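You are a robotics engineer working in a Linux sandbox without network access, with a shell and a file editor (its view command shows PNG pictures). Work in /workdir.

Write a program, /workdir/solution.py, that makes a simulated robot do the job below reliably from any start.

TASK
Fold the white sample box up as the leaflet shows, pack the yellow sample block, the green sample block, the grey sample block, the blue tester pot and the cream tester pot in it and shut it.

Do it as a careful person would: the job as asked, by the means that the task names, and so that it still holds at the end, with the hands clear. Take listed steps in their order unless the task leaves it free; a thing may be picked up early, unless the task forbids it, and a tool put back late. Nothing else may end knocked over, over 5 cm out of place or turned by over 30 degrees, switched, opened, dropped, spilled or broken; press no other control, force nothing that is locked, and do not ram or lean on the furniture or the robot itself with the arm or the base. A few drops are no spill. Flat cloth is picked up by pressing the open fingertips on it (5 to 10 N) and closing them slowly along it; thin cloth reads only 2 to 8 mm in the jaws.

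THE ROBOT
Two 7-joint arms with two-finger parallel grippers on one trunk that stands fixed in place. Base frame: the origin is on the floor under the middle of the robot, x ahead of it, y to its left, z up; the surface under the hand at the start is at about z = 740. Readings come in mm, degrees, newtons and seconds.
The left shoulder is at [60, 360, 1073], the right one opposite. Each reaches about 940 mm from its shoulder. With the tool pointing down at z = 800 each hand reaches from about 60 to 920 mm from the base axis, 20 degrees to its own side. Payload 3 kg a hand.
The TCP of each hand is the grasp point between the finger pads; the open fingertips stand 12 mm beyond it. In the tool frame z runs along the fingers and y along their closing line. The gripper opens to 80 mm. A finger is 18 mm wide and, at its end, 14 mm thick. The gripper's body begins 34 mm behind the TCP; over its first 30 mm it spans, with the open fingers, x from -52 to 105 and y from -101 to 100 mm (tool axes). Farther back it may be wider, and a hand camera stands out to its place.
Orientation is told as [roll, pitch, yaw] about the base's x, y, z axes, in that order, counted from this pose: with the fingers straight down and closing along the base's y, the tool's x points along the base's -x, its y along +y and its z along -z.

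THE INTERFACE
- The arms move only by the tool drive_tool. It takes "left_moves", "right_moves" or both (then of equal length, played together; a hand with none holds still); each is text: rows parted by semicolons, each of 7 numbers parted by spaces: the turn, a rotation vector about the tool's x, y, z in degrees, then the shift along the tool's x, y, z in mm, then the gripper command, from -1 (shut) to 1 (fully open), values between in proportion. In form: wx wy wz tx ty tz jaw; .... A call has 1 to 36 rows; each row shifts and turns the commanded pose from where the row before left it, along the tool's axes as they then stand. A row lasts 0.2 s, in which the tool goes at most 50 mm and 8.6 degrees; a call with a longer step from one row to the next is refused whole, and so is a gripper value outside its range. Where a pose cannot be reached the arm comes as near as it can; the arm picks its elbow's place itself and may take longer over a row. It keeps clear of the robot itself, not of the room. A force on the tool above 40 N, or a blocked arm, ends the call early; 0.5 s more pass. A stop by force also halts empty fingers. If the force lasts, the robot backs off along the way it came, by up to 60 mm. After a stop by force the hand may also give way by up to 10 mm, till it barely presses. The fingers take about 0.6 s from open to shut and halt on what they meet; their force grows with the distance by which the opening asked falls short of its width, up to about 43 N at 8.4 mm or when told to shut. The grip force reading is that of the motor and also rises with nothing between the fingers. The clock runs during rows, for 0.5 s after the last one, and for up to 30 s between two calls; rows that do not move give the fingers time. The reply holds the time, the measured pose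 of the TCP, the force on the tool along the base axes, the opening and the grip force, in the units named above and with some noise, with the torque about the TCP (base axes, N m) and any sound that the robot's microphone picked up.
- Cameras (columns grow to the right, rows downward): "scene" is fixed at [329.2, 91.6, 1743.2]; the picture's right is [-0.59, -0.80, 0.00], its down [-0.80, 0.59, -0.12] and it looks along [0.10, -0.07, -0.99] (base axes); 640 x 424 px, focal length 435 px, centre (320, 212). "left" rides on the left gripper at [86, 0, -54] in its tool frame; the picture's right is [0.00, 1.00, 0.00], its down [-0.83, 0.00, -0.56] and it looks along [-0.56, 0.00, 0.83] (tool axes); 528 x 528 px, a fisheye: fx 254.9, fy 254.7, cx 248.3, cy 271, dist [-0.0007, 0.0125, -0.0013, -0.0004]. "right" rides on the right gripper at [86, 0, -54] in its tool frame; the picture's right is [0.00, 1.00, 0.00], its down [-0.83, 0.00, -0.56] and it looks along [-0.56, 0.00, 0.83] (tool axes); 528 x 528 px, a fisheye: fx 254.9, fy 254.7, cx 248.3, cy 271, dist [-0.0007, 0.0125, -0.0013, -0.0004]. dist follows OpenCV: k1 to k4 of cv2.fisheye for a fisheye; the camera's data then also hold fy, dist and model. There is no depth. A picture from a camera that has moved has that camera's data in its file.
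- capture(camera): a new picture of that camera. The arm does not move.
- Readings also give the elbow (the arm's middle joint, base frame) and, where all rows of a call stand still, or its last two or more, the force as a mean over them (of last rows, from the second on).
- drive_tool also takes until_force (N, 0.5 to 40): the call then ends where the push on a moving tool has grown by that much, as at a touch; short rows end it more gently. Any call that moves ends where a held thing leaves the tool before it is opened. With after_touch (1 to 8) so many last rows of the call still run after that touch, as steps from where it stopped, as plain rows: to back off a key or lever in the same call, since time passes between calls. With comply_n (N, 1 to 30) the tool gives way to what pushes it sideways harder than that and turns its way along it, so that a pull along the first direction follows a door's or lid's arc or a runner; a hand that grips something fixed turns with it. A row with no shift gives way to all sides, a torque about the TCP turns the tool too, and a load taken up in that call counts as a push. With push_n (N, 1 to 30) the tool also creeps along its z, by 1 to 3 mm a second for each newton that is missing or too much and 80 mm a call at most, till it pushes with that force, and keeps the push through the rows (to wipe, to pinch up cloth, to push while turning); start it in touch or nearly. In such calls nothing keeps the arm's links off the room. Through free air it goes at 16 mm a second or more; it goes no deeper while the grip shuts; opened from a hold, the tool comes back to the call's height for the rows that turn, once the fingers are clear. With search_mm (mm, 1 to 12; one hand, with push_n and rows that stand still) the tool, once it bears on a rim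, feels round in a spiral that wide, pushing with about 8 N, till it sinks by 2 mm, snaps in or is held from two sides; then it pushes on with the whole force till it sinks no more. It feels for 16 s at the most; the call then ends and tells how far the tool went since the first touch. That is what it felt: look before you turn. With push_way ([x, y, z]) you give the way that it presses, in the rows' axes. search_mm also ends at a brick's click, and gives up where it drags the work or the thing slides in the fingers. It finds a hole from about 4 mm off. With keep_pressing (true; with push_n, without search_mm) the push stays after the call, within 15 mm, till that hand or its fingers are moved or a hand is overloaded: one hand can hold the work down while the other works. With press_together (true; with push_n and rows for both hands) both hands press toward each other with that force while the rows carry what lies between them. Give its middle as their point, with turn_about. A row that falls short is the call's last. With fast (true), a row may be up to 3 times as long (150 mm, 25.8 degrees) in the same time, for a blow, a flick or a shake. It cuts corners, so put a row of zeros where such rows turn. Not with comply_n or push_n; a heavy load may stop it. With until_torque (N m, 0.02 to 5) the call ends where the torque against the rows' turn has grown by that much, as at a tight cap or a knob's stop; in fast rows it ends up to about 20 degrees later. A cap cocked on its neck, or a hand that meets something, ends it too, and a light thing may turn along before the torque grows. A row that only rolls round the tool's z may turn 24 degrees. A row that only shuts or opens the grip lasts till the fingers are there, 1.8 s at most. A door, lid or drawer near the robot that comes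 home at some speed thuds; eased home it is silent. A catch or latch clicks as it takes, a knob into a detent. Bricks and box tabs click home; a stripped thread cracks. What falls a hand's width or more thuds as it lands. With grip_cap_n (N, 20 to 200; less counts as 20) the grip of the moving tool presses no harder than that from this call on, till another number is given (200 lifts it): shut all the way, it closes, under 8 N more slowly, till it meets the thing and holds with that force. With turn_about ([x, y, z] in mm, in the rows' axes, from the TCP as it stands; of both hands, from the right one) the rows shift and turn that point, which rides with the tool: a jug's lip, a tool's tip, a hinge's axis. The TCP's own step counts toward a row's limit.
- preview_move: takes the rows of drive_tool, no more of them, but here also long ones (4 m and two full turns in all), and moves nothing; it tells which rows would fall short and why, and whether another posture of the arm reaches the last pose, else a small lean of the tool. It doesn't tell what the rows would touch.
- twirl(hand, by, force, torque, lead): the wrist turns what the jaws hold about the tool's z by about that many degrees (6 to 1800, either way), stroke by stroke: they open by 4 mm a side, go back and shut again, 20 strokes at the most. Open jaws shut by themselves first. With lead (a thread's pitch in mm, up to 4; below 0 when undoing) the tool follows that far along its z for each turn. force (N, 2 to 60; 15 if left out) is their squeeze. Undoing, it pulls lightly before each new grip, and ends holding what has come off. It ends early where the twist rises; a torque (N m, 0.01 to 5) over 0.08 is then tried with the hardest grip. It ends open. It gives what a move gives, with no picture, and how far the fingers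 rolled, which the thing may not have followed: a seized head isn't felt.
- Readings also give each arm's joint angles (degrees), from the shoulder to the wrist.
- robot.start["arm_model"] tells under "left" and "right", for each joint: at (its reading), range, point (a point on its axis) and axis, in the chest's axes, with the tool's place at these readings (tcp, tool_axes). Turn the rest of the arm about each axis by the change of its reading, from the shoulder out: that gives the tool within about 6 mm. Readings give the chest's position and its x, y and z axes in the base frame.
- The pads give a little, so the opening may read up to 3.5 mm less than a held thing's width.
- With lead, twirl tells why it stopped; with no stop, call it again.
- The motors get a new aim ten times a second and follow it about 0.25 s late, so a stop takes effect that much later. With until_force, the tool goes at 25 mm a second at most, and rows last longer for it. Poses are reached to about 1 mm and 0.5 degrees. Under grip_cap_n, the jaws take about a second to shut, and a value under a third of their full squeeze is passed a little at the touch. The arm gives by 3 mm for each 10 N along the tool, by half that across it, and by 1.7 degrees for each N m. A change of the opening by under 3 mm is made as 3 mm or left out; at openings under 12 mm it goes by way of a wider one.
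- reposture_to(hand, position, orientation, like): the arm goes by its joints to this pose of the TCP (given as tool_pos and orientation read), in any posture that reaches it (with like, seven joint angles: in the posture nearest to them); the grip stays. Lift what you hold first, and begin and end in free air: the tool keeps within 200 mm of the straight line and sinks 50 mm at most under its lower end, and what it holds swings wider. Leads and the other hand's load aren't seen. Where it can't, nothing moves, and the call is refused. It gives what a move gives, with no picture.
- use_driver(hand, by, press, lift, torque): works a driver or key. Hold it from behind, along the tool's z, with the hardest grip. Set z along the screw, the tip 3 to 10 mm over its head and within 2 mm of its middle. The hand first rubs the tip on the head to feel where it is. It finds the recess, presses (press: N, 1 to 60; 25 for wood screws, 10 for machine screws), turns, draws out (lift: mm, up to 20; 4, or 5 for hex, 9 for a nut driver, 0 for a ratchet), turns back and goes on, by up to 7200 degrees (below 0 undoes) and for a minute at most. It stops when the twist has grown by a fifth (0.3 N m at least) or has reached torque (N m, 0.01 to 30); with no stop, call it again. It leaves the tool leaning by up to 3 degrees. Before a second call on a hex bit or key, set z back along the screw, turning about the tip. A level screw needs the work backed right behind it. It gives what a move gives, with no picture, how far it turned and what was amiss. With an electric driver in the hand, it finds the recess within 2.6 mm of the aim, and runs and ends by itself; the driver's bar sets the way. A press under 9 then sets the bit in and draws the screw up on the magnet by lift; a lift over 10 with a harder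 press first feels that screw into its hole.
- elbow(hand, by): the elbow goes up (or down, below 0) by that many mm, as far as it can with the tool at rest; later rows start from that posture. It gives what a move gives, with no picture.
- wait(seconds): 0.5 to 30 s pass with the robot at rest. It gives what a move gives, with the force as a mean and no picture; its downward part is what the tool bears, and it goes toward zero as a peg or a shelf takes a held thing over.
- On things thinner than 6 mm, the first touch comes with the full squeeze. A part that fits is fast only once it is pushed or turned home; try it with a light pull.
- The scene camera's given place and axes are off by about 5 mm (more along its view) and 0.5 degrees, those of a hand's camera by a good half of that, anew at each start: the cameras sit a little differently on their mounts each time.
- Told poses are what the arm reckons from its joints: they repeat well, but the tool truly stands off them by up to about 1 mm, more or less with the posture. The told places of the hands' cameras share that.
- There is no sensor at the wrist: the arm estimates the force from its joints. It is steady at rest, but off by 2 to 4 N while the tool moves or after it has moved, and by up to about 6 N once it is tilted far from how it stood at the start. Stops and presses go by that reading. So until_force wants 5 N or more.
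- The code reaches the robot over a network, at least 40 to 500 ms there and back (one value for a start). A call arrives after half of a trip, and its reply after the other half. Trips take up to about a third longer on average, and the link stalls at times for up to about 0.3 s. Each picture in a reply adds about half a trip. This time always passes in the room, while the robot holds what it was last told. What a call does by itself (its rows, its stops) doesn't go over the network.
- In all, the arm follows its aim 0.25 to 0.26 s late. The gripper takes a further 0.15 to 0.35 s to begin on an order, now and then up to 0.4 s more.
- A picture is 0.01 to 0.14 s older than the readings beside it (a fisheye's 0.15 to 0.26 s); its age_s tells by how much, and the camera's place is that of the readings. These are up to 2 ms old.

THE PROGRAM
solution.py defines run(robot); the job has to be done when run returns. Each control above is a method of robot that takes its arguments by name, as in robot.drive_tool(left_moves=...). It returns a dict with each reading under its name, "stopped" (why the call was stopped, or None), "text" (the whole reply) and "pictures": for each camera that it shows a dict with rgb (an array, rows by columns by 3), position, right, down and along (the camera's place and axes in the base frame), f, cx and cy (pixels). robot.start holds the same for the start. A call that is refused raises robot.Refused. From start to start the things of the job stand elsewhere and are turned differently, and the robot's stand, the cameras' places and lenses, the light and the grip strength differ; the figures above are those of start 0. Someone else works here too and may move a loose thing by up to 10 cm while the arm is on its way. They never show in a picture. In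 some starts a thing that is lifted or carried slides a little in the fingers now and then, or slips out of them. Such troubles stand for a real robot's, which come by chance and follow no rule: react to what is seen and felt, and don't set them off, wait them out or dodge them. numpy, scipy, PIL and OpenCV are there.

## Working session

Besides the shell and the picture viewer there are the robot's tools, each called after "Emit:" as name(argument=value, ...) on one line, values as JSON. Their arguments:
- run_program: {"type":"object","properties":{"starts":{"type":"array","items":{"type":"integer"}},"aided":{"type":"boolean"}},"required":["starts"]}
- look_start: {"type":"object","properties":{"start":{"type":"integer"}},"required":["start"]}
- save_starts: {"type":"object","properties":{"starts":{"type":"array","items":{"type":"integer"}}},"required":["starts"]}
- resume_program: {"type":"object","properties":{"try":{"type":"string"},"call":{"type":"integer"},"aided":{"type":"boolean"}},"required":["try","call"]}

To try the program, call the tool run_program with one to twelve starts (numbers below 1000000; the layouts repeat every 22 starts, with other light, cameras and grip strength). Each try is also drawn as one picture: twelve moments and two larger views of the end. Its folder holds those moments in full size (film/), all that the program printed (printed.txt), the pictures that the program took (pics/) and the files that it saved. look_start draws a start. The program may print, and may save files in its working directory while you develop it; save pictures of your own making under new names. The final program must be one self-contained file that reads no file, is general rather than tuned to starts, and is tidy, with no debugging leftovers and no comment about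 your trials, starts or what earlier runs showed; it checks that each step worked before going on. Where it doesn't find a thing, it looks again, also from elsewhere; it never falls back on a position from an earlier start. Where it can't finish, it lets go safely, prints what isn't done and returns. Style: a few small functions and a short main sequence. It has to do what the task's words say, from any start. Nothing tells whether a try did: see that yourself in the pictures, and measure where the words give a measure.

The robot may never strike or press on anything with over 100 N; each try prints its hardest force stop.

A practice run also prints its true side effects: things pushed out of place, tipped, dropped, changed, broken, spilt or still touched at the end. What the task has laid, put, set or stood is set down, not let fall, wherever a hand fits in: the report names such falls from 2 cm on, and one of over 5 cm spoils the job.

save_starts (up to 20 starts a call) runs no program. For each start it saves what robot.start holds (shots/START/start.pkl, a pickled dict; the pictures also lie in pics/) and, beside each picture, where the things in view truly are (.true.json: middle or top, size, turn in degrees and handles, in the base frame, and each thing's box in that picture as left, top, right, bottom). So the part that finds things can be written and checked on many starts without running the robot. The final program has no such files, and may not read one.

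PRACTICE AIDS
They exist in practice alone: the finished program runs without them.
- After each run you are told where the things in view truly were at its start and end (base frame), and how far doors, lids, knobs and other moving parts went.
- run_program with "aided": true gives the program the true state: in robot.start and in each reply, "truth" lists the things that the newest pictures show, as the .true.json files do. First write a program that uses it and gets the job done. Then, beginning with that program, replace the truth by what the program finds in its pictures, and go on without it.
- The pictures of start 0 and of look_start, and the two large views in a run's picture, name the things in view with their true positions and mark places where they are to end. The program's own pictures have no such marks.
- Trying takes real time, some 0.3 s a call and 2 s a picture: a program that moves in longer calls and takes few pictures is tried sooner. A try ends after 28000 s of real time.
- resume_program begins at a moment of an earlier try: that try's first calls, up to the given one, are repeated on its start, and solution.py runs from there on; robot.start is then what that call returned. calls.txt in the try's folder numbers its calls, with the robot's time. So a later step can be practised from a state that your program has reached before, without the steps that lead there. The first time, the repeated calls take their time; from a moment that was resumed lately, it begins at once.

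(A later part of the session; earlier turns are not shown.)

Emit:
run_program(starts=[20,21,4,7,10,18,6,14], aided=true)

```text
start 20: the program ran to its end; ended at 2284 s after 1139 calls; force stops 3, the hardest at 40 N; side effects: none; picture: runs/079_start20/film.png
truly, at the start (base frame, mm): white sample box middle [744.0, 167.0, 742.0], turned -10.0 degrees; yellow sample block middle [533.0, 152.0, 749.0], turned 63.0 degrees; white sample box inside top [744.0, 168.0, 743.0], turned -10.0 degrees; green sample block middle [572.0, 378.0, 749.0], turned 165.0 degrees; grey sample block middle [531.0, -108.0, 749.0], turned 29.0 degrees; blue tester pot middle [504.0, 32.0, 749.0], turned 66.0 degrees; cream tester pot middle [535.0, 237.0, 749.0], turned -178.0 degrees; leaflet middle [351.0, 144.0, 873.0], turned 93.0 degrees; white sample box left back ear middle [658.0, 288.0, 742.0], turned to -0.0 degrees (shut 90.0, open 0.0); sprayer pump barrel middle [346.0, -343.0, 815.0], turned 120.0 degrees; white sample box left side middle [640.0, 184.0, 742.0], turned to -0.0 degrees (shut 90.0, open 0.0); white sample box left front ear middle [622.0, 78.0, 742.0], turned to 0.0 degrees (shut 90.0, open 0.0); white sample box left lid wing middle [685.0, 388.0, 741.0], turned to 0.0 degrees (shut 90.0, open 0.0); white sample box inner wall middle [717.0, 10.0, 742.0], turned to 0.0 degrees (shut 90.0, open 0.0); white sample box wall top middle [721.0, 36.0, 742.0], turned to 0.0 degrees (shut 90.0, open 0.0); white sample box front wall middle [726.0, 63.0, 742.0], turned to 0.0 degrees (shut 90.0, open 0.0)
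truly, at the end (base frame, mm): white sample box inside top [649.0, -123.0, 743.0], turned 2.0 degrees; white sample box wall top middle [652.0, -203.0, 789.0], turned to 90.5 degrees (shut 90.0, open 0.0); white sample box front wall middle [652.0, -206.0, 765.0], turned to 89.4 degrees (shut 90.0, open 0.0); white sample box inner wall middle [652.0, -199.0, 765.0], turned to 88.7 degrees (shut 90.0, open 0.0); white sample box lid flap middle [652.0, -194.0, 764.0], turned to 85.1 degrees (shut 90.0, open 0.0); white sample box lid middle [649.0, -117.0, 786.0], turned to 94.5 degrees (shut 90.0, open 0.0); white sample box right lid wing middle [726.0, -117.0, 768.0], turned to 89.1 degrees (shut 90.0, open 0.0); white sample box right side middle [730.0, -122.0, 765.0], turned to 91.1 degrees (shut 90.0, open 0.0); orange scrap tray middle [610.0, -430.0, 752.0], turned 90.0 degrees; worn piston seal middle [730.0, -470.0, 747.0], turned 90.0 degrees; white sample box left lid wing middle [572.0, -122.0, 768.0], turned to 88.1 degrees (shut 90.0, open 0.0); white sample box left side middle [568.0, -127.0, 765.0], turned to 90.2 degrees (shut 90.0, open 0.0); brass gland middle [660.0, -620.0, 855.0], turned 90.0 degrees; blue packing ring middle [660.0, -620.0, 843.0], turned 90.0 degrees; leather packing ring middle [660.0, -620.0, 832.0], turned 90.0 degrees; blue packing ring middle [660.0, -620.0, 821.0], turned 90.0 degrees
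truly, parts that move: white sample box left back ear turns from 90 (shut) to 0 (open) degrees: -0 at the start, -25.4 to 146.3 on the way, 89.4 at the end; white sample box left side turns from 90 (shut) to 0 (open) degrees: -0 at the start, -0 to 145.1 on the way, 90.2 at the end; white sample box left front ear turns from 90 (shut) to 0 (open) degrees: 0 at the start, -25.4 to 146.6 on the way, 89.6 at the end; white sample box left lid wing turns from 90 (shut) to 0 (open) degrees: 0 at the start, 0 to 156.7 on the way, 88.1 at the end; white sample box inner wall turns from 90 (shut) to 0 (open) degrees: 0 at the start, -1.2 to 100.3 on the way, 88.7 at the end; white sample box wall top turns from 90 (shut) to 0 (open) degrees: 0 at the start, -0.3 to 97.8 on the way, 90.5 at the end; white sample box front wall turns from 90 (shut) to 0 (open) degrees: 0 at the start, -1.1 to 90.5 on the way, 89.4 at the end; white sample box back wall turns from 90 (shut) to 0 (open) degrees: -0.1 at the start, -0.9 to 90.5 on the way, 87.4 at the end
2 Trouble: the left arm was held up
2 Trouble: the left arm was held up
7 Trouble: the right arm was held up
18 END 1139 lfe=90 lbe=86 ls=90 rs=92 rfe=90 rbe=88 fw=89 wt=89 iw=90 tilt=0 bw=35 lf=85 llw=88 rlw=89 l=94

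start 21: the program ran to its end; ended at 1318 s after 612 calls; force stops 1, the hardest at 40 N; side effects: sample box inner is still touched; sample box left front ear is still touched; sample box left back ear is still touched; picture: runs/079_start21/film.png
truly, at the start (base frame, mm): white sample box middle [441.0, -51.0, 741.0], turned 159.0 degrees; yellow sample block middle [570.0, 179.0, 749.0], turned -111.0 degrees; white sample box inside top [440.0, -52.0, 743.0], turned 159.0 degrees; green sample block middle [633.0, 22.0, 751.0], turned 135.0 degrees; grey sample block middle [620.0, -140.0, 749.0], turned -78.0 degrees; blue tester pot middle [590.0, -207.0, 749.0], turned -85.0 degrees; cream tester pot middle [626.0, 102.0, 749.0], turned 24.0 degrees; white sample box left lid wing middle [455.0, -279.0, 741.0], turned to 0.0 degrees (shut 90.0, open 0.0); sprayer pump barrel middle [854.0, 343.0, 815.0], turned -60.0 degrees; white sample box left back ear middle [501.0, -186.0, 741.0], turned to 0.0 degrees (shut 90.0, open 0.0); orange scrap tray middle [590.0, 430.0, 752.0], turned -90.0 degrees; white sample box inner wall middle [498.0, 97.0, 741.0], turned to -0.0 degrees (shut 90.0, open 0.0); white sample box lid middle [367.0, -242.0, 741.0], turned to -0.0 degrees (shut 90.0, open 0.0); white sample box wall top middle [488.0, 72.0, 741.0], turned to -0.0 degrees (shut 90.0, open 0.0); white sample box left front ear middle [577.0, 12.0, 741.0], turned to -0.0 degrees (shut 90.0, open 0.0); white sample box lid flap middle [333.0, -332.0, 741.0], turned to 0.0 degrees (shut 90.0, open 0.0)
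truly, at the end (base frame, mm): white sample box middle [476.0, 2.0, 741.0], turned -172.0 degrees; yellow sample block middle [558.0, 279.0, 749.0], turned -82.0 degrees; white sample box inside top [476.0, 0.0, 743.0], turned -172.0 degrees; green sample block middle [649.0, 243.0, 749.0], turned -172.0 degrees; grey sample block middle [700.0, -126.0, 749.0], turned 7.0 degrees; cream tester pot middle [660.0, 148.0, 749.0], turned 36.0 degrees; white sample box left front ear middle [518.0, 88.0, 768.0], turned to 89.2 degrees (shut 90.0, open 0.0); white sample box inner wall middle [460.0, 106.0, 754.0], turned to 91.6 degrees (shut 90.0, open 0.0); white sample box left back ear middle [544.0, -68.0, 768.0], turned to 87.4 degrees (shut 90.0, open 0.0); white sample box back wall middle [491.0, -102.0, 741.0], turned to -0.0 degrees (shut 90.0, open 0.0); white sample box front wall middle [460.0, 106.0, 744.0], turned to 7.1 degrees (shut 90.0, open 0.0); white sample box right back ear middle [432.0, -85.0, 766.0], turned to 86.0 degrees (shut 90.0, open 0.0); white sample box wall top middle [457.0, 129.0, 751.0], turned to 81.5 degrees (shut 90.0, open 0.0); white sample box left side middle [559.0, 14.0, 765.0], turned to 84.2 degrees (shut 90.0, open 0.0); white sample box right front ear middle [411.0, 72.0, 767.0], turned to 89.2 degrees (shut 90.0, open 0.0); white sample box right side middle [394.0, -10.0, 765.0], turned to 86.8 degrees (shut 90.0, open 0.0)
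truly, parts that move: white sample box left lid wing turns from 90 (shut) to 0 (open) degrees: 0 at the start, 0 to 0.1 on the way, 0.1 at the end; white sample box left back ear turns from 90 (shut) to 0 (open) degrees: 0 at the start, -13.2 to 146.4 on the way, 87.4 at the end; white sample box inner wall turns from 90 (shut) to 0 (open) degrees: -0 at the start, -0 to 97.6 on the way, 91.6 at the end; white sample box lid turns from 90 (shut) to 0 (open) degrees: -0 at the start, -0.2 to 0.1 on the way, -0 at the end; white sample box wall top turns from 90 (shut) to 0 (open) degrees: -0 at the start, -0.3 to 89.4 on the way, 81.5 at the end; white sample box left front ear turns from 90 (shut) to 0 (open) degrees: -0 at the start, -13.2 to 146.5 on the way, 89.2 at the end; white sample box lid flap turns from 90 (shut) to 0 (open) degrees: 0 at the start, 0 to 0.1 on the way, 0.1 at the end; white sample box front wall turns from 90 (shut) to 0 (open) degrees: -0 at the start, -2.1 to 90.3 on the way, 7.1 at the end
7 Trouble: the front wall is not between the fingers
7 Trouble: the left arm was held up
7 Trouble: the left arm was held up
7 Trouble: the front wall is not between the fingers
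7 Trouble: the front wall is not between the fingers
7 FAILED AssertionError() []
7 END 612 rfe=89 rs=87 rbe=86 lfe=89 ls=84 lbe=87 iw=92 fw=7 wt=82

start 4: the program ran to its end; ended at 1682 s after 780 calls; force stops 0; side effects: none; picture: runs/079_start4/film.png
truly, at the start (base frame, mm): white sample box middle [427.0, 6.0, 742.0], turned -2.0 degrees; yellow sample block middle [610.0, 242.0, 749.0], turned 153.0 degrees; white sample box inside top [427.0, 8.0, 743.0], turned -2.0 degrees; green sample block middle [634.0, 125.0, 749.0], turned -52.0 degrees; grey sample block middle [612.0, -97.0, 749.0], turned 76.0 degrees; blue tester pot middle [544.0, -192.0, 749.0], turned -110.0 degrees; cream tester pot middle [615.0, -207.0, 749.0], turned 18.0 degrees; white sample box right lid wing middle [531.0, 210.0, 741.0], turned to 0.0 degrees (shut 90.0, open 0.0); white sample box lid middle [435.0, 211.0, 741.0], turned to 0.1 degrees (shut 90.0, open 0.0); white sample box right back ear middle [536.0, 106.0, 742.0], turned to -0.0 degrees (shut 90.0, open 0.0); white sample box lid flap middle [440.0, 306.0, 741.0], turned to -0.0 degrees (shut 90.0, open 0.0); white sample box back wall middle [431.0, 111.0, 742.0], turned to -0.1 degrees (shut 90.0, open 0.0); white sample box left lid wing middle [341.0, 218.0, 741.0], turned to 0.0 degrees (shut 90.0, open 0.0); white sample box left back ear middle [326.0, 115.0, 742.0], turned to -0.0 degrees (shut 90.0, open 0.0); white sample box right side middle [532.0, 1.0, 742.0], turned to -0.0 degrees (shut 90.0, open 0.0); white sample box right front ear middle [527.0, -106.0, 742.0], turned to 0.0 degrees (shut 90.0, open 0.0)
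truly, at the end (base frame, mm): white sample box inside top [422.0, -123.0, 743.0], turned -1.0 degrees; sprayer pump barrel middle [804.0, 393.0, 815.0], turned -60.0 degrees; white sample box wall top middle [420.0, -204.0, 789.0], turned to 89.0 degrees (shut 90.0, open 0.0); white sample box right front ear middle [473.0, -205.0, 765.0], turned to 89.6 degrees (shut 90.0, open 0.0); utility room door lever middle [866.0, -591.0, 1021.0], turned to -0.0 degrees (shut 0.0, open 40.0); white sample box right side middle [504.0, -127.0, 765.0], turned to 89.7 degrees (shut 90.0, open 0.0); white sample box right lid wing middle [500.0, -122.0, 768.0], turned to 88.2 degrees (shut 90.0, open 0.0); white sample box front wall middle [420.0, -207.0, 765.0], turned to 89.4 degrees (shut 90.0, open 0.0); white sample box inner wall middle [420.0, -200.0, 765.0], turned to 90.1 degrees (shut 90.0, open 0.0); white sample box lid flap middle [421.0, -195.0, 764.0], turned to 85.2 degrees (shut 90.0, open 0.0); orange scrap tray middle [540.0, 480.0, 752.0], turned -90.0 degrees; white sample box lid middle [422.0, -118.0, 786.0], turned to 94.5 degrees (shut 90.0, open 0.0); leaflet middle [784.0, -43.0, 873.0], turned -91.0 degrees
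truly, parts that move: white sample box right lid wing turns from 90 (shut) to 0 (open) degrees: 0 at the start, 0 to 151.7 on the way, 88.2 at the end; white sample box lid turns from 90 (shut) to 0 (open) degrees: 0.1 at the start, -0.5 to 94.5 on the way, 94.5 at the end; white sample box right back ear turns from 90 (shut) to 0 (open) degrees: -0 at the start, -13.2 to 145.9 on the way, 89.4 at the end; white sample box lid flap turns from 90 (shut) to 0 (open) degrees: -0 at the start, -0 to 120 on the way, 85.2 at the end; white sample box back wall turns from 90 (shut) to 0 (open) degrees: -0.1 at the start, -0.2 to 90.5 on the way, 87.4 at the end; white sample box left lid wing turns from 90 (shut) to 0 (open) degrees: 0 at the start, 0 to 154.2 on the way, 89.1 at the end; white sample box left back ear turns from 90 (shut) to 0 (open) degrees: -0 at the start, -25.3 to 146.1 on the way, 89.4 at the end; white sample box right side turns from 90 (shut) to 0 (open) degrees: -0 at the start, -0 to 140.8 on the way, 89.7 at the end
14 Trouble: the cream tester pot was not grasped
18 END 780 lbe=87 lfe=90 ls=89 rfe=90 rs=89 rbe=87 wt=89 fw=89 iw=90 tilt=0 bw=41 llw=89 lf=85 rlw=88 l=94

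start 7: the program ran to its end; ended at 1583 s after 808 calls; force stops 0; side effects: none; picture: runs/079_start7/film.png
truly, at the start (base frame, mm): white sample box middle [373.0, 95.0, 742.0], turned -168.0 degrees; yellow sample block middle [601.0, 215.0, 749.0], turned 96.0 degrees; white sample box inside top [374.0, 94.0, 743.0], turned -168.0 degrees; green sample block middle [534.0, 200.0, 749.0], turned 5.0 degrees; grey sample block middle [624.0, 109.0, 749.0], turned 38.0 degrees; blue tester pot middle [557.0, -221.0, 749.0], turned 148.0 degrees; cream tester pot middle [618.0, -63.0, 749.0], turned 150.0 degrees; sprayer pump barrel middle [804.0, 493.0, 815.0], turned -60.0 degrees; orange scrap tray middle [540.0, 580.0, 752.0], turned -90.0 degrees; white sample box lid flap middle [435.0, -199.0, 741.0], turned to -0.0 degrees (shut 90.0, open 0.0); white sample box left lid wing middle [509.0, -89.0, 741.0], turned to 0.0 degrees (shut 90.0, open 0.0); white sample box left front ear middle [454.0, 222.0, 742.0], turned to 0.0 degrees (shut 90.0, open 0.0); white sample box lid middle [415.0, -106.0, 741.0], turned to 0.1 degrees (shut 90.0, open 0.0); utility room door lever middle [866.0, -491.0, 1021.0], turned to -0.0 degrees (shut 0.0, open 40.0); worn piston seal middle [420.0, 620.0, 747.0], turned -90.0 degrees; white sample box left back ear middle [497.0, 14.0, 742.0], turned to -0.0 degrees (shut 90.0, open 0.0)
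truly, at the end (base frame, mm): white sample box middle [449.0, 126.0, 741.0], turned 179.0 degrees; white sample box inside top [449.0, 124.0, 743.0], turned 179.0 degrees; utility room door lever middle [866.0, -491.0, 1021.0], turned to -0.0 degrees (shut 0.0, open 40.0); white sample box wall top middle [450.0, 204.0, 789.0], turned to 90.0 degrees (shut 90.0, open 0.0); white sample box left front ear middle [503.0, 203.0, 765.0], turned to 89.6 degrees (shut 90.0, open 0.0); white sample box front wall middle [450.0, 207.0, 765.0], turned to 89.4 degrees (shut 90.0, open 0.0); white sample box inner wall middle [450.0, 200.0, 765.0], turned to 89.1 degrees (shut 90.0, open 0.0); white sample box lid flap middle [450.0, 196.0, 763.0], turned to 85.3 degrees (shut 90.0, open 0.0); white sample box left side middle [531.0, 125.0, 765.0], turned to 89.6 degrees (shut 90.0, open 0.0); white sample box left lid wing middle [527.0, 120.0, 767.0], turned to 88.6 degrees (shut 90.0, open 0.0); leaflet middle [804.0, 100.0, 873.0], turned -91.0 degrees; white sample box lid middle [449.0, 119.0, 785.0], turned to 94.4 degrees (shut 90.0, open 0.0); sprayer pump barrel middle [804.0, 493.0, 815.0], turned -60.0 degrees
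truly, parts that move: white sample box lid flap turns from 90 (shut) to 0 (open) degrees: -0 at the start, -0 to 121.1 on the way, 85.3 at the end; white sample box left lid wing turns from 90 (shut) to 0 (open) degrees: 0 at the start, 0 to 152.4 on the way, 88.6 at the end; white sample box left front ear turns from 90 (shut) to 0 (open) degrees: 0 at the start, -12.7 to 146.4 on the way, 89.6 at the end; white sample box lid turns from 90 (shut) to 0 (open) degrees: 0.1 at the start, -0.5 to 94.4 on the way, 94.4 at the end; utility room door lever turns from 0 (shut) to 40 (open) degrees: -0 at the start, -0 to -0 on the way, -0 at the end; white sample box left back ear turns from 90 (shut) to 0 (open) degrees: -0 at the start, -12.7 to 146.6 on the way, 89.4 at the end; white sample box inner wall turns from 90 (shut) to 0 (open) degrees: 0 at the start, -1.1 to 104.9 on the way, 89.1 at the end; white sample box wall top turns from 90 (shut) to 0 (open) degrees: 0 at the start, -0.3 to 98.8 on the way, 90 at the end
18 END 808 rbe=86 rfe=90 rs=89 lfe=90 ls=89 lbe=87 fw=89 wt=90 iw=90 tilt=0 bw=40 lf=85 rlw=89 llw=89 l=94

start 10: the program ran to its end; ended at 1095 s after 583 calls; force stops 0; side effects: sample box front is still touched; sample box inner is still touched; picture: runs/079_start10/film.png
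truly, at the start (base frame, mm): white sample box middle [376.0, -17.0, 741.0], turned -155.0 degrees; yellow sample block middle [672.0, 229.0, 749.0], turned 124.0 degrees; white sample box inside top [377.0, -18.0, 743.0], turned -155.0 degrees; green sample block middle [604.0, 63.0, 749.0], turned -100.0 degrees; grey sample block middle [632.0, -96.0, 749.0], turned 26.0 degrees; blue tester pot middle [638.0, -170.0, 749.0], turned -174.0 degrees; cream tester pot middle [632.0, -273.0, 749.0], turned -63.0 degrees; white sample box lid flap middle [502.0, -290.0, 741.0], turned to 0.0 degrees (shut 90.0, open 0.0); white sample box lid middle [462.0, -203.0, 741.0], turned to 0.0 degrees (shut 90.0, open 0.0); white sample box left lid wing middle [549.0, -166.0, 741.0], turned to 0.0 degrees (shut 90.0, open 0.0); white sample box right lid wing middle [377.0, -246.0, 741.0], turned to 0.0 degrees (shut 90.0, open 0.0); white sample box back wall middle [420.0, -112.0, 741.0], turned to -0.0 degrees (shut 90.0, open 0.0); white sample box left back ear middle [515.0, -68.0, 741.0], turned to 0.0 degrees (shut 90.0, open 0.0); white sample box right back ear middle [324.0, -156.0, 741.0], turned to 0.0 degrees (shut 90.0, open 0.0); sprayer pump barrel middle [804.0, 393.0, 815.0], turned -60.0 degrees; white sample box left front ear middle [427.0, 125.0, 741.0], turned to -0.0 degrees (shut 90.0, open 0.0)
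truly, at the end (base frame, mm): white sample box middle [658.0, 300.0, 1062.0], turned -27.0 degrees; yellow sample block middle [672.0, 229.0, 749.0], turned 124.0 degrees; green sample block middle [666.0, 67.0, 749.0], turned -3.0 degrees; grey sample block middle [632.0, -96.0, 749.0], turned 26.0 degrees; blue tester pot middle [638.0, -170.0, 749.0], turned -174.0 degrees; cream tester pot middle [632.0, -273.0, 749.0], turned -63.0 degrees; white sample box wall top middle [648.0, 225.0, 1116.0], turned to 65.1 degrees (shut 90.0, open 0.0); white sample box inner wall middle [642.0, 233.0, 1095.0], turned to 104.1 degrees (shut 90.0, open 0.0); white sample box front wall middle [636.0, 224.0, 1094.0], turned to 89.1 degrees (shut 90.0, open 0.0); white sample box left side middle [602.0, 332.0, 1118.0], turned to 88.0 degrees (shut 90.0, open 0.0); white sample box right side middle [735.0, 265.0, 1048.0], turned to 88.1 degrees (shut 90.0, open 0.0); white sample box back wall middle [700.0, 396.0, 1049.0], turned to 1.4 degrees (shut 90.0, open 0.0); white sample box lid middle [741.0, 486.0, 1040.0], turned to 1.5 degrees (shut 90.0, open 0.0); utility room door lever middle [866.0, -591.0, 1021.0], turned to -0.0 degrees (shut 0.0, open 40.0); sprayer pump barrel middle [804.0, 393.0, 815.0], turned -60.0 degrees
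truly, parts that move: white sample box lid flap turns from 90 (shut) to 0 (open) degrees: 0 at the start, 0 to 0 on the way, 0 at the end; white sample box lid turns from 90 (shut) to 0 (open) degrees: 0 at the start, -0.2 to 1.5 on the way, 1.5 at the end; white sample box left lid wing turns from 90 (shut) to 0 (open) degrees: 0 at the start, 0 to 0.1 on the way, 0.1 at the end; white sample box right lid wing turns from 90 (shut) to 0 (open) degrees: 0 at the start, 0 to 0.2 on the way, 0.2 at the end; white sample box back wall turns from 90 (shut) to 0 (open) degrees: -0 at the start, -2.9 to 1.4 on the way, 1.4 at the end; white sample box left back ear turns from 90 (shut) to 0 (open) degrees: 0 at the start, -14.4 to 146.2 on the way, 85.9 at the end; white sample box right back ear turns from 90 (shut) to 0 (open) degrees: 0 at the start, -27.9 to 144.9 on the way, 85.2 at the end; white sample box left front ear turns from 90 (shut) to 0 (open) degrees: -0 at the start, -14.4 to 145.8 on the way, 89.5 at the end
0 Trouble: it found no way there; nothing moved
7 Trouble: the front wall is not between the fingers
7 Trouble: the tabs did not click home
7 Trouble: the box is not to be seen
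7 Trouble: the box is not to be seen
7 Trouble: the left arm was held up
7 FAILED AssertionError() []
7 END 582 rbe=86 rfe=90 rs=88 lfe=90 ls=88 lbe=85 wt=65 fw=89 iw=104 l=2 tilt=26

start 18: the program ran to its end; ended at 1553 s after 787 calls; force stops 0; side effects: none; picture: runs/079_start18/film.png
truly, at the start (base frame, mm): white sample box middle [427.0, -85.0, 741.0], turned -159.0 degrees; yellow sample block middle [581.0, 208.0, 749.0], turned -148.0 degrees; white sample box inside top [428.0, -86.0, 743.0], turned -159.0 degrees; green sample block middle [618.0, 45.0, 749.0], turned 162.0 degrees; grey sample block middle [636.0, -85.0, 749.0], turned -49.0 degrees; blue tester pot middle [648.0, -169.0, 749.0], turned -79.0 degrees; cream tester pot middle [660.0, -244.0, 749.0], turned -25.0 degrees; white sample box lid middle [499.0, -277.0, 741.0], turned to 0.0 degrees (shut 90.0, open 0.0); white sample box right lid wing middle [411.0, -313.0, 741.0], turned to 0.0 degrees (shut 90.0, open 0.0); white sample box left front ear middle [488.0, 53.0, 741.0], turned to -0.0 degrees (shut 90.0, open 0.0); white sample box back wall middle [464.0, -183.0, 741.0], turned to -0.0 degrees (shut 90.0, open 0.0); white sample box right back ear middle [366.0, -220.0, 741.0], turned to 0.0 degrees (shut 90.0, open 0.0); white sample box lid flap middle [533.0, -366.0, 741.0], turned to 0.0 degrees (shut 90.0, open 0.0); white sample box left lid wing middle [589.0, -246.0, 741.0], turned to 0.0 degrees (shut 90.0, open 0.0); white sample box left back ear middle [562.0, -146.0, 741.0], turned to 0.0 degrees (shut 90.0, open 0.0); white sample box inner wall middle [371.0, 64.0, 741.0], turned to 0.0 degrees (shut 90.0, open 0.0)
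truly, at the end (base frame, mm): white sample box middle [458.0, 126.0, 741.0], turned -174.0 degrees; white sample box inside top [458.0, 124.0, 743.0], turned -174.0 degrees; white sample box wall top middle [449.0, 204.0, 789.0], turned to 86.6 degrees (shut 90.0, open 0.0); orange scrap tray middle [590.0, 430.0, 752.0], turned -90.0 degrees; white sample box left side middle [539.0, 135.0, 765.0], turned to 89.6 degrees (shut 90.0, open 0.0); white sample box front wall middle [449.0, 207.0, 765.0], turned to 89.4 degrees (shut 90.0, open 0.0); white sample box left lid wing middle [535.0, 130.0, 767.0], turned to 88.8 degrees (shut 90.0, open 0.0); white sample box inner wall middle [449.0, 200.0, 766.0], turned to 92.5 degrees (shut 90.0, open 0.0); white sample box lid flap middle [450.0, 196.0, 763.0], turned to 85.6 degrees (shut 90.0, open 0.0); leaflet middle [845.0, -164.0, 873.0], turned -84.0 degrees; sprayer pump barrel middle [854.0, 343.0, 815.0], turned -60.0 degrees; white sample box lid middle [459.0, 119.0, 785.0], turned to 94.2 degrees (shut 90.0, open 0.0); brass gland middle [540.0, 620.0, 855.0], turned -90.0 degrees; blue packing ring middle [540.0, 620.0, 843.0], turned -90.0 degrees; worn piston seal middle [470.0, 470.0, 747.0], turned -90.0 degrees; leather packing ring middle [540.0, 620.0, 832.0], turned -90.0 degrees
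truly, parts that move: white sample box lid turns from 90 (shut) to 0 (open) degrees: 0 at the start, -0.6 to 94.2 on the way, 94.2 at the end; white sample box right lid wing turns from 90 (shut) to 0 (open) degrees: 0 at the start, 0 to 156.3 on the way, 88.4 at the end; white sample box left front ear turns from 90 (shut) to 0 (open) degrees: -0 at the start, -14.2 to 146.5 on the way, 89.6 at the end; white sample box back wall turns from 90 (shut) to 0 (open) degrees: -0 at the start, -1 to 90.5 on the way, 88.2 at the end; white sample box right back ear turns from 90 (shut) to 0 (open) degrees: 0 at the start, -25.3 to 144.5 on the way, 89.4 at the end; white sample box lid flap turns from 90 (shut) to 0 (open) degrees: 0 at the start, 0 to 124.7 on the way, 85.6 at the end; white sample box left lid wing turns from 90 (shut) to 0 (open) degrees: 0 at the start, 0 to 152 on the way, 88.8 at the end; white sample box left back ear turns from 90 (shut) to 0 (open) degrees: 0 at the start, -14.2 to 146.4 on the way, 90.5 at the end
18 END 787 rbe=85 rfe=90 rs=89 lfe=90 ls=89 lbe=85 wt=87 fw=89 iw=92 tilt=0 bw=39 rlw=88 lf=86 llw=89 l=94

start 6: the program ran to its end; ended at 1996 s after 896 calls; force stops 0; side effects: none; picture: runs/079_start6/film.png
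truly, at the start (base frame, mm): white sample box middle [532.0, 50.0, 742.0], turned -165.0 degrees; yellow sample block middle [744.0, 86.0, 749.0], turned -66.0 degrees; white sample box inside top [533.0, 49.0, 743.0], turned -165.0 degrees; green sample block middle [801.0, -147.0, 749.0], turned 101.0 degrees; grey sample block middle [732.0, -31.0, 749.0], turned 107.0 degrees; blue tester pot middle [650.0, 302.0, 749.0], turned -63.0 degrees; cream tester pot middle [716.0, -276.0, 749.0], turned -105.0 degrees; white sample box wall top middle [499.0, 178.0, 742.0], turned to 0.0 degrees (shut 90.0, open 0.0); white sample box inner wall middle [492.0, 204.0, 742.0], turned to 0.0 degrees (shut 90.0, open 0.0); white sample box front wall middle [505.0, 152.0, 742.0], turned to 0.0 degrees (shut 90.0, open 0.0); white sample box left front ear middle [606.0, 181.0, 742.0], turned to 0.0 degrees (shut 90.0, open 0.0); white sample box lid flap middle [609.0, -240.0, 741.0], turned to -0.0 degrees (shut 90.0, open 0.0); white sample box right front ear middle [403.0, 128.0, 742.0], turned to 0.0 degrees (shut 90.0, open 0.0); white sample box left side middle [634.0, 77.0, 742.0], turned to -0.0 degrees (shut 90.0, open 0.0); white sample box lid middle [585.0, -148.0, 741.0], turned to 0.1 degrees (shut 90.0, open 0.0); white sample box left lid wing middle [677.0, -127.0, 741.0], turned to 0.0 degrees (shut 90.0, open 0.0)
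truly, at the end (base frame, mm): white sample box middle [523.0, 125.0, 741.0], turned -172.0 degrees; white sample box inside top [523.0, 123.0, 743.0], turned -172.0 degrees; white sample box wall top middle [512.0, 203.0, 789.0], turned to 89.2 degrees (shut 90.0, open 0.0); white sample box front wall middle [512.0, 206.0, 765.0], turned to 89.4 degrees (shut 90.0, open 0.0); white sample box inner wall middle [513.0, 199.0, 765.0], turned to 90.0 degrees (shut 90.0, open 0.0); white sample box lid flap middle [513.0, 195.0, 764.0], turned to 85.2 degrees (shut 90.0, open 0.0); white sample box lid middle [524.0, 118.0, 786.0], turned to 94.4 degrees (shut 90.0, open 0.0); white sample box left side middle [604.0, 136.0, 765.0], turned to 89.6 degrees (shut 90.0, open 0.0); white sample box right front ear middle [460.0, 196.0, 765.0], turned to 89.6 degrees (shut 90.0, open 0.0); white sample box right lid wing middle [447.0, 110.0, 768.0], turned to 88.6 degrees (shut 90.0, open 0.0); white sample box right side middle [442.0, 114.0, 765.0], turned to 89.6 degrees (shut 90.0, open 0.0)
truly, parts that move: white sample box wall top turns from 90 (shut) to 0 (open) degrees: 0 at the start, -0.3 to 97.3 on the way, 89.2 at the end; white sample box inner wall turns from 90 (shut) to 0 (open) degrees: 0 at the start, -1.2 to 104 on the way, 90 at the end; white sample box front wall turns from 90 (shut) to 0 (open) degrees: 0 at the start, -0.8 to 90.6 on the way, 89.4 at the end; white sample box left front ear turns from 90 (shut) to 0 (open) degrees: 0 at the start, -12.3 to 146.1 on the way, 89.6 at the end; white sample box lid flap turns from 90 (shut) to 0 (open) degrees: -0 at the start, -0 to 121.3 on the way, 85.2 at the end; white sample box right front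 ear turns from 90 (shut) to 0 (open) degrees: 0 at the start, -21.5 to 146.1 on the way, 89.6 at the end; white sample box left side turns from 90 (shut) to 0 (open) degrees: -0 at the start, -0 to 140.4 on the way, 89.6 at the end; white sample box lid turns from 90 (shut) to 0 (open) degrees: 0.1 at the start, -0.4 to 94.4 on the way, 94.4 at the end
15 Trouble: no pot can be carried to the box
18 END 896 rbe=85 rfe=90 rs=89 lfe=90 ls=89 lbe=86 fw=89 iw=90 wt=89 tilt=0 bw=40 lf=85 rlw=89 llw=89 l=94

start 14: the program ran to its end; ended at 1700 s after 852 calls; force stops 0; side effects: none; picture: runs/079_start14/film.png
truly, at the start (base frame, mm): white sample box middle [455.0, 200.0, 742.0], turned -170.0 degrees; yellow sample block middle [669.0, 190.0, 749.0], turned -148.0 degrees; white sample box inside top [455.0, 198.0, 743.0], turned -170.0 degrees; green sample block middle [636.0, 106.0, 749.0], turned -107.0 degrees; grey sample block middle [667.0, -13.0, 749.0], turned -68.0 degrees; blue tester pot middle [554.0, -249.0, 749.0], turned -3.0 degrees; cream tester pot middle [601.0, -166.0, 749.0], turned -112.0 degrees; white sample box lid flap middle [507.0, -96.0, 741.0], turned to -0.0 degrees (shut 90.0, open 0.0); leaflet middle [823.0, 0.0, 873.0], turned -89.0 degrees; white sample box left front ear middle [539.0, 324.0, 742.0], turned to 0.0 degrees (shut 90.0, open 0.0); white sample box left lid wing middle [585.0, 12.0, 741.0], turned to 0.0 degrees (shut 90.0, open 0.0); white sample box left side middle [558.0, 219.0, 742.0], turned to -0.0 degrees (shut 90.0, open 0.0); white sample box front wall middle [436.0, 304.0, 742.0], turned to 0.0 degrees (shut 90.0, open 0.0); white sample box wall top middle [432.0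, 330.0, 742.0], turned to 0.0 degrees (shut 90.0, open 0.0); white sample box inner wall middle [427.0, 356.0, 742.0], turned to 0.0 degrees (shut 90.0, open 0.0); white sample box lid middle [491.0, -2.0, 741.0], turned to 0.1 degrees (shut 90.0, open 0.0)
truly, at the end (base frame, mm): white sample box inside top [466.0, 122.0, 743.0], turned -179.0 degrees; white sample box wall top middle [465.0, 202.0, 789.0], turned to 89.9 degrees (shut 90.0, open 0.0); white sample box front wall middle [465.0, 205.0, 765.0], turned to 89.4 degrees (shut 90.0, open 0.0); white sample box inner wall middle [465.0, 198.0, 765.0], turned to 89.2 degrees (shut 90.0, open 0.0); white sample box lid flap middle [465.0, 194.0, 763.0], turned to 84.7 degrees (shut 90.0, open 0.0); white sample box left side middle [548.0, 125.0, 765.0], turned to 89.6 degrees (shut 90.0, open 0.0); white sample box left lid wing middle [544.0, 120.0, 767.0], turned to 88.8 degrees (shut 90.0, open 0.0); utility room door lever middle [916.0, -541.0, 1021.0], turned to -0.0 degrees (shut 0.0, open 40.0); white sample box lid middle [466.0, 117.0, 785.0], turned to 94.9 degrees (shut 90.0, open 0.0); sprayer pump barrel middle [854.0, 443.0, 815.0], turned -60.0 degrees; orange scrap tray middle [590.0, 530.0, 752.0], turned -90.0 degrees
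truly, parts that move: white sample box lid flap turns from 90 (shut) to 0 (open) degrees: -0 at the start, -0 to 116.2 on the way, 84.7 at the end; white sample box left front ear turns from 90 (shut) to 0 (open) degrees: 0 at the start, -14.7 to 146.4 on the way, 89.6 at the end; white sample box left lid wing turns from 90 (shut) to 0 (open) degrees: 0 at the start, 0 to 152.1 on the way, 88.8 at the end; white sample box left side turns from 90 (shut) to 0 (open) degrees: -0 at the start, -0 to 141.5 on the way, 89.6 at the end; white sample box front wall turns from 90 (shut) to 0 (open) degrees: 0 at the start, -1.4 to 90.5 on the way, 89.4 at the end; white sample box wall top turns from 90 (shut) to 0 (open) degrees: 0 at the start, -0.3 to 98.1 on the way, 89.9 at the end; white sample box inner wall turns from 90 (shut) to 0 (open) degrees: 0 at the start, -1.2 to 106.1 on the way, 89.2 at the end; white sample box lid turns from 90 (shut) to 0 (open) degrees: 0.1 at the start, -0.5 to 94.9 on the way, 94.9 at the end
17 Trouble: a sample slipped out of the fingers
18 END 852 rbe=87 rfe=90 rs=89 lfe=90 ls=89 lbe=86 fw=89 iw=89 wt=90 tilt=0 bw=39 lf=85 rlw=88 llw=89 l=95
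```

```bash
cd /workdir; for s in 21 10 20; do echo "# $s"; W=210 ./pq 79 $s 7 7; done; for s in 21 10 18 6; do echo "# $s"; grep "fold_front" runs/079_start$s/replies.txt | awk '/fold_front:1092/{p++} p==1' | head -19| sed -E 's/ B\(.*//; s/fold_front:1//' | tr '\n' '|' | cut -c1-1000; echo; done
```

```text
# 21
== 7 fold the front wall t=923 cpu=141
 415 box [472.9 28.8 7.7] 120:0.77 (0.9 -0.2 -0.3) lbe=85
Trouble: the front wall is not between the fingers
 463 box [474.3 26.3 8. ] 120:0.69 (0.3 -1.7 0.0) iw=5 lfe=87 rbe=84
 scoop 0.1 1.3 5.2 -1.7
 !! 492 ['insist:1225', 'fold_front:1097'] stopped in row 2 (left hand): the force on the tool passed its limit a [] [-29, 48, 55, 126, -64, 42, -100] [-33, 58, 65, 126, -72, 50, -19]
Trouble: the left arm was held up
 !! 502 ['rest:526', 'rest:443'] stopped (left hand): the held thing left the tool; the commanded pose [] [-50, 35, 83, 128, -43, 56, -109] [-81, 32, 101, 111, -32, 78, 30]
 >> 502 ['heard: thud']
Trouble: the left arm was held up
 509 box [491.6 52.1 7.1] 120:0.48 (4.6 1.1 -0.9) fw=50 iw=25 ls=84 rs=87 wt=49
 528 box [477.8 5.5 7. ] 120:0.53 (6.8 -0.5 -1.0) rbe=86
Trouble: the front wall is not between the fingers
 576 box [479.2 5. 7.3] 120:0.47 (6.2 0.0 -0.7) iw=53
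Trouble: the front wall is not between the fingers
FAILED AssertionError() []
 fw=7 iw=92 lbe=87 lfe=89 rfe=89 wt=82
END 612 rfe=89 rs=87 rbe=86 lfe=89 ls=84 lbe=87 iw=92 fw=7 wt=82
# 10
== 7 fold the front wall t=763 cpu=127
 395 box [442.6 30.8 1.4] 120:0.70 (0.6 -0.2 0.4) lbe=85
 scoop 0.2 -0.8 4.9 -1.0
Trouble: the front wall is not between the fingers
 445 box [445.4 28.9 2.5] 120:0.70 (0.4 -0.1 0.5) lfe=87 rbe=86 wt=10
 scoop 0.0 -2.8 5.3 -2.2
Trouble: the tabs did not click home
 !! 503 ['let_go:436', 'rise:349'] stopped in row 4 (left hand): the held thing left the tool; the comman [] [-35, 39, 62, 133, -58, 42, -108] [-81, 32, 101, 111, -32, 78, 29]
 !! 518 ['g:1318', 'tour:544'] stopped (left hand): the held thing left the tool; the commanded pose [] [-28, 58, 94, 103, -58, 87, -74] [-81, 32, 101, 111, -32, 78, 29]
 tour left
 tour right
Trouble: the box is not to be seen
 !! 546 ['g:1318', 'tour:544'] stopped (left hand): the held thing left the tool; the commanded pose [] [-27, 60, 95, 103, -60, 88, -56] [-81, 32, 102, 112, -32, 78, 30]
 tour left
 tour right
Trouble: the box is not to be seen
 !! 579 ['tour:546', 'rest:443'] stopped (left hand): the held thing left the tool; the commanded pose [] [-73, 36, 100, 110, -36, 79, 10] [-81, 32, 101, 111, -32, 78, 30]
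Trouble: the left arm was held up
FAILED AssertionError() []
 fw=89 iw=104 lfe=90 ls=88 l=2 rfe=90 rs=88 wt=65 tilt=26
END 582 rbe=86 rfe=90 rs=88 lfe=90 ls=88 lbe=85 wt=65 fw=89 iw=104 l=2 tilt=26
# 20
== 7 fold the front wall t=943 cpu=155
 474 box [638.3 -5.8 2.7] 120:0.80 (0.3 0.2 -0.3)
 scoop 0.2 0.3 4.9 0.1
 !! 514 ['fold_front:1105', 'touch:338'] stopped in row 3 (right hand): the force on the tool passed its limit [] [6, 41, 20, 106, -18, 35, -51] [-14, 66, 48, 86, -57, 55, -131]
 >> 514 ['heard: click, click']
Trouble: the right arm was held up
 528 box [642. -4.9 2.7] 120:0.45 120:0.40 120:0.88 (1.0 2.1 -0.3) fw=89 lbe=85 rfe=90 wt=82
# 21
434 092 F(49.6 -99.3 83.9) w0.0 f[0 0 -3]|435 093 F(49.6 -60.8 67.7) w0.0 f[0 -1 -1]|436 095 F(49.8 -68.4 67.7) w16.0 f[0 3 0]|437 095 F(50.2 -76.2 67.7) w31.9 f[-1 1 -1]|438 095 F(49.8 -84.8 67.1) w50.1 f[-1 2 -1]|439 097 F(50.0 -68.7 58.9) w50.1 f[1 1 -1]|440 097 F(49.9 -68.8 51.5) w52.9 f[0 1 -1]|441 097 F(50.0 -68.9 44.3) w50.1 f[0 1 -1]|442 097 F(49.5 -66.4 37.1) w40.9 f[0 0 0]|443 097 F(50.0 -67.0 31.3) w33.9 f[0 1 0]|444 097 F(50.1 -68.2 25.7) w30.0 f[-1 1 0]|445 098 F(49.6 -67.8 13.2) w30.0 f[0 1 1]|448 101 F(49.9 -77.6 14.6) w2.8 f[0 -1 -1]|470 087|471 087|472 087|473 088|481 091 F(49.3 -204.4 1.4) w0.0 f[0 2 0]|

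# 10
416 092 F(48.9 -100.1 84.0) w0.0 f[-1 -2 0]|417 093 F(48.3 -60.7 68.0) w0.0 f[-1 -2 2]|418 095 F(49.0 -68.4 68.3) w16.0 f[0 0 1]|419 095 F(48.8 -76.2 68.5) w32.0 f[-1 0 1]|420 095 F(48.7 -85.3 68.2) w50.1 f[0 0 0]|421 097 F(49.0 -68.9 59.4) w50.1 f[0 -2 -1]|422 097 F(48.7 -69.1 52.3) w53.0 f[0 -1 1]|423 097 F(48.9 -69.1 45.0) w50.1 f[-1 0 2]|424 097 F(48.4 -66.0 37.6) w41.0 f[-1 -2 2]|425 097 F(48.8 -66.9 31.8) w35.0 f[0 -1 3]|426 097 F(48.6 -69.2 26.7) w30.0 f[0 -2 3]|427 098 F(49.0 -67.7 13.7) w30.0 f[0 -3 2]|430 101 F(49.0 -77.6 15.5) w2.9 f[-1 -2 0]|452 087|453 087|454 087|455 088|466 091 F(50.0 -203.4 0.8) w0.0 f[-1 -3 2]|

# 18
353 092 F(49.3 -100.3 84.5) w0.0 f[1 -5 2]|354 093 F(48.9 -60.5 68.8) w0.0 f[1 -3 2]|355 095 F(48.8 -68.3 68.6) w15.9 f[1 -2 2]|356 095 F(48.9 -76.4 68.8) w31.7 f[0 -2 2]|357 095 F(48.7 -85.3 68.2) w49.7 f[1 -3 1]|358 097 F(48.6 -68.5 59.5) w49.7 f[-2 -3 2]|359 097 F(48.7 -68.4 53.8) w52.8 f[2 0 2]|360 097 F(48.6 -68.4 45.7) w50.1 f[-1 0 3]|361 097 F(48.4 -65.1 40.7) w40.6 f[0 1 7]|362 097 F(48.5 -65.2 34.6) w35.8 f[0 0 6]|363 097 F(48.5 -67.2 28.0) w30.2 f[-2 1 5]|364 098 F(49.1 -66.4 15.0) w30.2 f[-2 0 4]|367 101 F(48.9 -77.6 15.0) w9.4 f[0 -3 0]|368 104 F(48.9 -76.6 15.5) w14.3 f[0 -2 0]|369 105 F(49.2 -76.7 5.8) w14.3 f[-2 -4 10]|370 106 F(49.1 -76.2 5.7) w14.3 f[-2 -5 22]|371 101 F(50.0 -78.5 7.4) w9.2 f[-1 -2 1]|372 104 F(50.0 -78.5 7.4) w14.2 f[-1 -2 1]|373 105 F(50.1 -77.9 4.7) w14.2 f[-1 -1 2]|

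# 6
394 092 F(50.2 -100.7 84.7) w0.0 f[0 -4 4]|395 093 F(50.0 -60.9 69.0) w0.0 f[0 -1 3]|396 095 F(50.0 -69.4 68.2) w15.8 f[-2 0 1]|397 095 F(50.3 -77.4 68.5) w31.9 f[0 1 2]|398 095 F(49.9 -86.1 68.2) w49.6 f[0 0 2]|399 097 F(49.7 -69.5 60.0) w49.9 f[-3 -1 1]|400 097 F(50.1 -69.6 52.5) w52.7 f[-3 -1 1]|401 097 F(50.5 -68.4 46.2) w49.9 f[-2 0 3]|402 097 F(50.6 -65.8 40.2) w41.5 f[-1 1 3]|403 097 F(50.6 -66.4 34.0) w36.9 f[-2 1 4]|404 097 F(50.5 -67.6 28.7) w30.4 f[-2 3 4]|405 098 F(50.5 -67.5 15.1) w29.8 f[-1 0 5]|408 101 F(50.1 -77.8 16.0) w12.4 f[-2 -1 3]|409 104 F(50.1 -78.3 15.5) w14.3 f[-2 -1 1]|410 105 F(50.3 -77.3 4.5) w14.3 f[-3 -1 8]|411 106 F(50.5 -75.9 3.5) w14.3 f[-6 -3 23]|412 109 F(51.1 -75.6 3.5) w40.3 f[-3 -1 1]|
```

```bash
cd /workdir; f(){ awk -v a=$2 -v b=$3 '$1>=a&&$1<=b' runs/079_start$1/replies.txt | sed -E 's/ B\(([-0-9.]+ [-0-9.]+).*/ B\1/; s/fold_front:1//; s/scoop:/s/' | cut -c1-70 | tr '\n' '|'; echo; echo; }; f 21 426 434; f 21 476 492; f 10 407 416; f 10 467 503; f 20 510 515
```

```text
426 go:417 F(62.0 -197.0 198.1) w79.5 f[-1 1 0] B0.6 78.2|427 approach:427 F(50.1 -200.2 96.5) w63.6 f[-1 2 0] B0.6 78.1|428 s963 F(40.4 -202.5 5.9) w35.6 f[0 2 0] B0.6 78.1|429 s964 F(40.7 -198.7 3.7) w0.6 f[0 8 8] B0.6 77.6|430 s967 F(40.7 -193.4 4.1) w0.0 f[-1 -4 4] B0.6 77.6|431 s967 F(40.8 -187.2 4.0) w0.0 f[0 -1 1] B0.6 77.6|432 s971 F(40.4 -203.2 4.6) w0.0 f[0 1 0] B0.6 77.6|433 091 F(49.8 -203.9 0.5) w0.0 f[0 1 -1] B0.7 77.6|434 092 F(49.6 -99.3 83.9) w0.0 f[0 0 -3] B0.9 78.3|

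476 s963 F(40.5 -204.0 6.2) w0.0 f[0 0 0] B-0.9 80.0|477 s964 F(40.9 -203.7 1.5) w0.0 f[-1 1 2] B-0.8 79.8|478 s967 F(42.2 -197.7 1.5) w0.0 f[0 -11 3] B-0.8 80.0|479 s982 F(40.8 -173.8 51.8) w0.0 f[0 -1 -2] B-0.8 80.0|480 s984 F(40.8 -204.8 56.2) w0.0 f[-1 2 -1] B-0.9 79.1|481 091 F(49.3 -204.4 1.4) w0.0 f[0 2 0] B-0.8 79.0|482 092 F(50.4 -100.9 84.4) w0.0 f[-2 -2 0] B-0.7 78.7|483 093 F(50.8 -60.4 69.9) w0.0 f[-1 2 4] B-0.6 78.9|484 095 F(50.5 -68.8 68.5) w16.0 f[0 2 3] B-0.6 78.9|485 095 F(50.6 -76.3 68.7) w32.2 f[-3 3 3] B-0.6 79.0|486 095 F(50.7 -85.4 68.8) w50.1 f[2 2 2] B-0.6 79.0|487 097 F(50.4 -70.7 59.7) w49.8 f[1 -2 0] B-0.6 79.0|488 097 F(50.4 -69.5 53.0) w52.9 f[1 1 1] B-0.6 79.0|489 097 F(50.4 -69.3 46.3) w50.1 f[-2 3 4] B-0.6 79.0|490 097 F(50.7 -66.6 39.1) w41.2 f[0 0 2] B-0.6 79.0|491 097 F(50.5 -67.3 32.9) w35.0 f[1 0 4] B-0.6 79.0|492 097 F(50.7 -68.4 30.7) w31.1 f[-1 1 -1] B0.5 79.1|

407 approach:427 F(50.0 -199.0 96.4) w56.7 f[0 -1 1] B-0.2 78.1|408 s963 F(39.5 -202.3 6.9) w20.7 f[-1 -2 2] B-0.2 78.1|409 s964 F(39.5 -202.8 1.6) w0.0 f[-4 -3 8] B-0.2 78.1|410 s967 F(39.8 -196.2 1.6) w0.0 f[-2 -14 6] B-0.2 78.2|411 s967 F(40.2 -195.7 1.5) w0.0 f[-3 -18 7] B-0.2 78.5|412 s967 F(40.3 -195.6 1.5) w0.0 f[-2 -18 6] B-0.2 78.6|413 s982 F(40.7 -172.5 52.2) w0.0 f[-1 -7 1] B-0.1 77.9|414 s984 F(39.2 -204.0 55.9) w0.0 f[1 1 0] B-0.0 77.8|415 091 F(47.5 -203.1 0.8) w0.0 f[0 -2 1] B-0.0 77.7|416 092 F(48.9 -100.1 84.0) w0.0 f[-1 -2 0] B0.2 77.7|

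467 092 F(50.5 -100.0 84.9) w0.0 f[-1 -4 2] B0.0 78.6|468 093 F(50.5 -59.3 69.4) w0.0 f[-1 -2 7] B0.0 78.5|469 095 F(50.5 -67.9 68.9) w16.0 f[0 -1 3] B0.0 78.5|470 095 F(50.5 -76.3 69.0) w32.0 f[0 0 4] B0.0 78.5|471 095 F(50.4 -85.3 68.9) w50.1 f[1 0 4] B0.0 78.5|472 097 F(50.4 -69.0 60.0) w49.8 f[0 -5 3] B0.0 78.5|473 097 F(50.2 -69.1 53.1) w52.6 f[1 -3 4] B0.0 78.5|474 097 F(50.3 -69.4 46.2) w52.5 f[0 -3 6] B0.0 78.5|475 097 F(50.6 -64.5 39.7) w41.0 f[0 0 4] B0.1 78.6|476 097 F(50.5 -65.4 33.4) w35.2 f[0 -1 7] B0.2 78.6|477 097 F(50.3 -67.8 26.9) w30.4 f[0 0 4] B0.2 78.6|478 098 F(50.1 -68.3 13.9) w28.9 f[-3 -1 3] B0.2 78.5|479 settle:298 F(50.2 -68.3 13.9) w28.9 f[-3 -3 4] B0.2 78.5|480 rise:349 F(50.9 -68.0 13.6) w28.3 f[-1 -1 0] B-0.1 81.1|481 101 F(50.5 -77.9 14.8) w9.2 f[-1 -2 1] B-0.0 81.1|482 104 F(50.7 -77.7 15.8) w12.7 f[-1 -4 3] B-0.0 81.1|483 105 F(50.9 -77.1 5.9) w13.3 f[0 -2 4] B-0.0 81.2|484 106 F(51.1 -77.1 5.8) w13.3 f[-4 -6 22] B-0.3 81.1|485 101 F(49.9 -79.0 7.8) w9.2 f[0 -2 2] B-0.0 81.1|486 104 F(49.8 -79.0 7.8) w14.2 f[0 -2 2] B-0.0 81.1|487 105 F(50.1 -78.5 6.0) w14.2 f[0 -1 2] B-0.0 81.1|488 106 F(50.1 -78.0 5.9) w14.4 f[-4 -6 24] B-0.3 81.1|489 101 F(49.8 -78.6 6.8) w9.2 f[0 -2 0] B-0.0 81.1|490 104 F(49.8 -78.6 6.8) w14.2 f[0 -2 0] B-0.0 81.1|491 105 F(49.9 -78.3 6.0) w14.6 f[0 -2 3] B-0.0 81.1|492 106 F(50.0 -78.2 5.7) w14.8 f[-4 -6 23] B-0.3 81.0|493 101 F(49.7 -78.4 6.7) w9.2 f[-2 -2 1] B-0.0 81.2|494 104 F(49.6 -78.4 6.8) w14.2 f[-1 -2 2] B-0.0 81.1|495 105 F(49.9 -78.1 6.0) w14.2 f[-1 -2 2] B-0.0 81.2|496 106 F(50.0 -78.1 5.9) w14.6 f[-5 -4 22] B-0.3 81.2|497 settle:298 F(50.0 -78.1 5.9) w14.6 f[-5 -4 23] B-0.3 81.2|498 rise:349 F(50.1 -78.0 5.9) w14.6 f[-5 -4 22] B-0.1 84.7|499 settle:298 F(50.1 -78.0 5.9) w14.6 f[-4 -4 23] B-0.1 84.6|500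 rise:349 F(50.1 -78.0 5.9) w14.6 f[-4 -4 22] B-0.3 88.9|501 go:417 F(50.1 -78.0 5.9) w14.6 f[-2 -4 20] |502 settle:298 F(50.1 -78.0 5.9) w14.6 f[-2 -3 19] |503 rise:349 F(48.9 -78.7 77.0) w10.7 f[0 -2 -2] stopped in row 4 (lef|

510 105 F(50.8 -77.7 14.8) w18.7 f[0 0 2] B-0.1 80.0|511 106 F(51.0 -77.6 14.6) w18.5 f[-7 -5 23] B-0.5 79.9|512 101 F(51.1 -78.6 13.9) w15.1 f[-4 -6 22] B-0.5 79.8|513 104 F(51.3 -78.9 13.4) w14.3 f[-1 -1 0] B0.2 79.9|514 105 F(49.2 -77.1 5.1) w14.3 f[0 -1 1] B0.1 80.0|515 settle:298 F(49.4 -77.3 5.1) w14.3 f[0 -1 1] B0.3 80.0|
```

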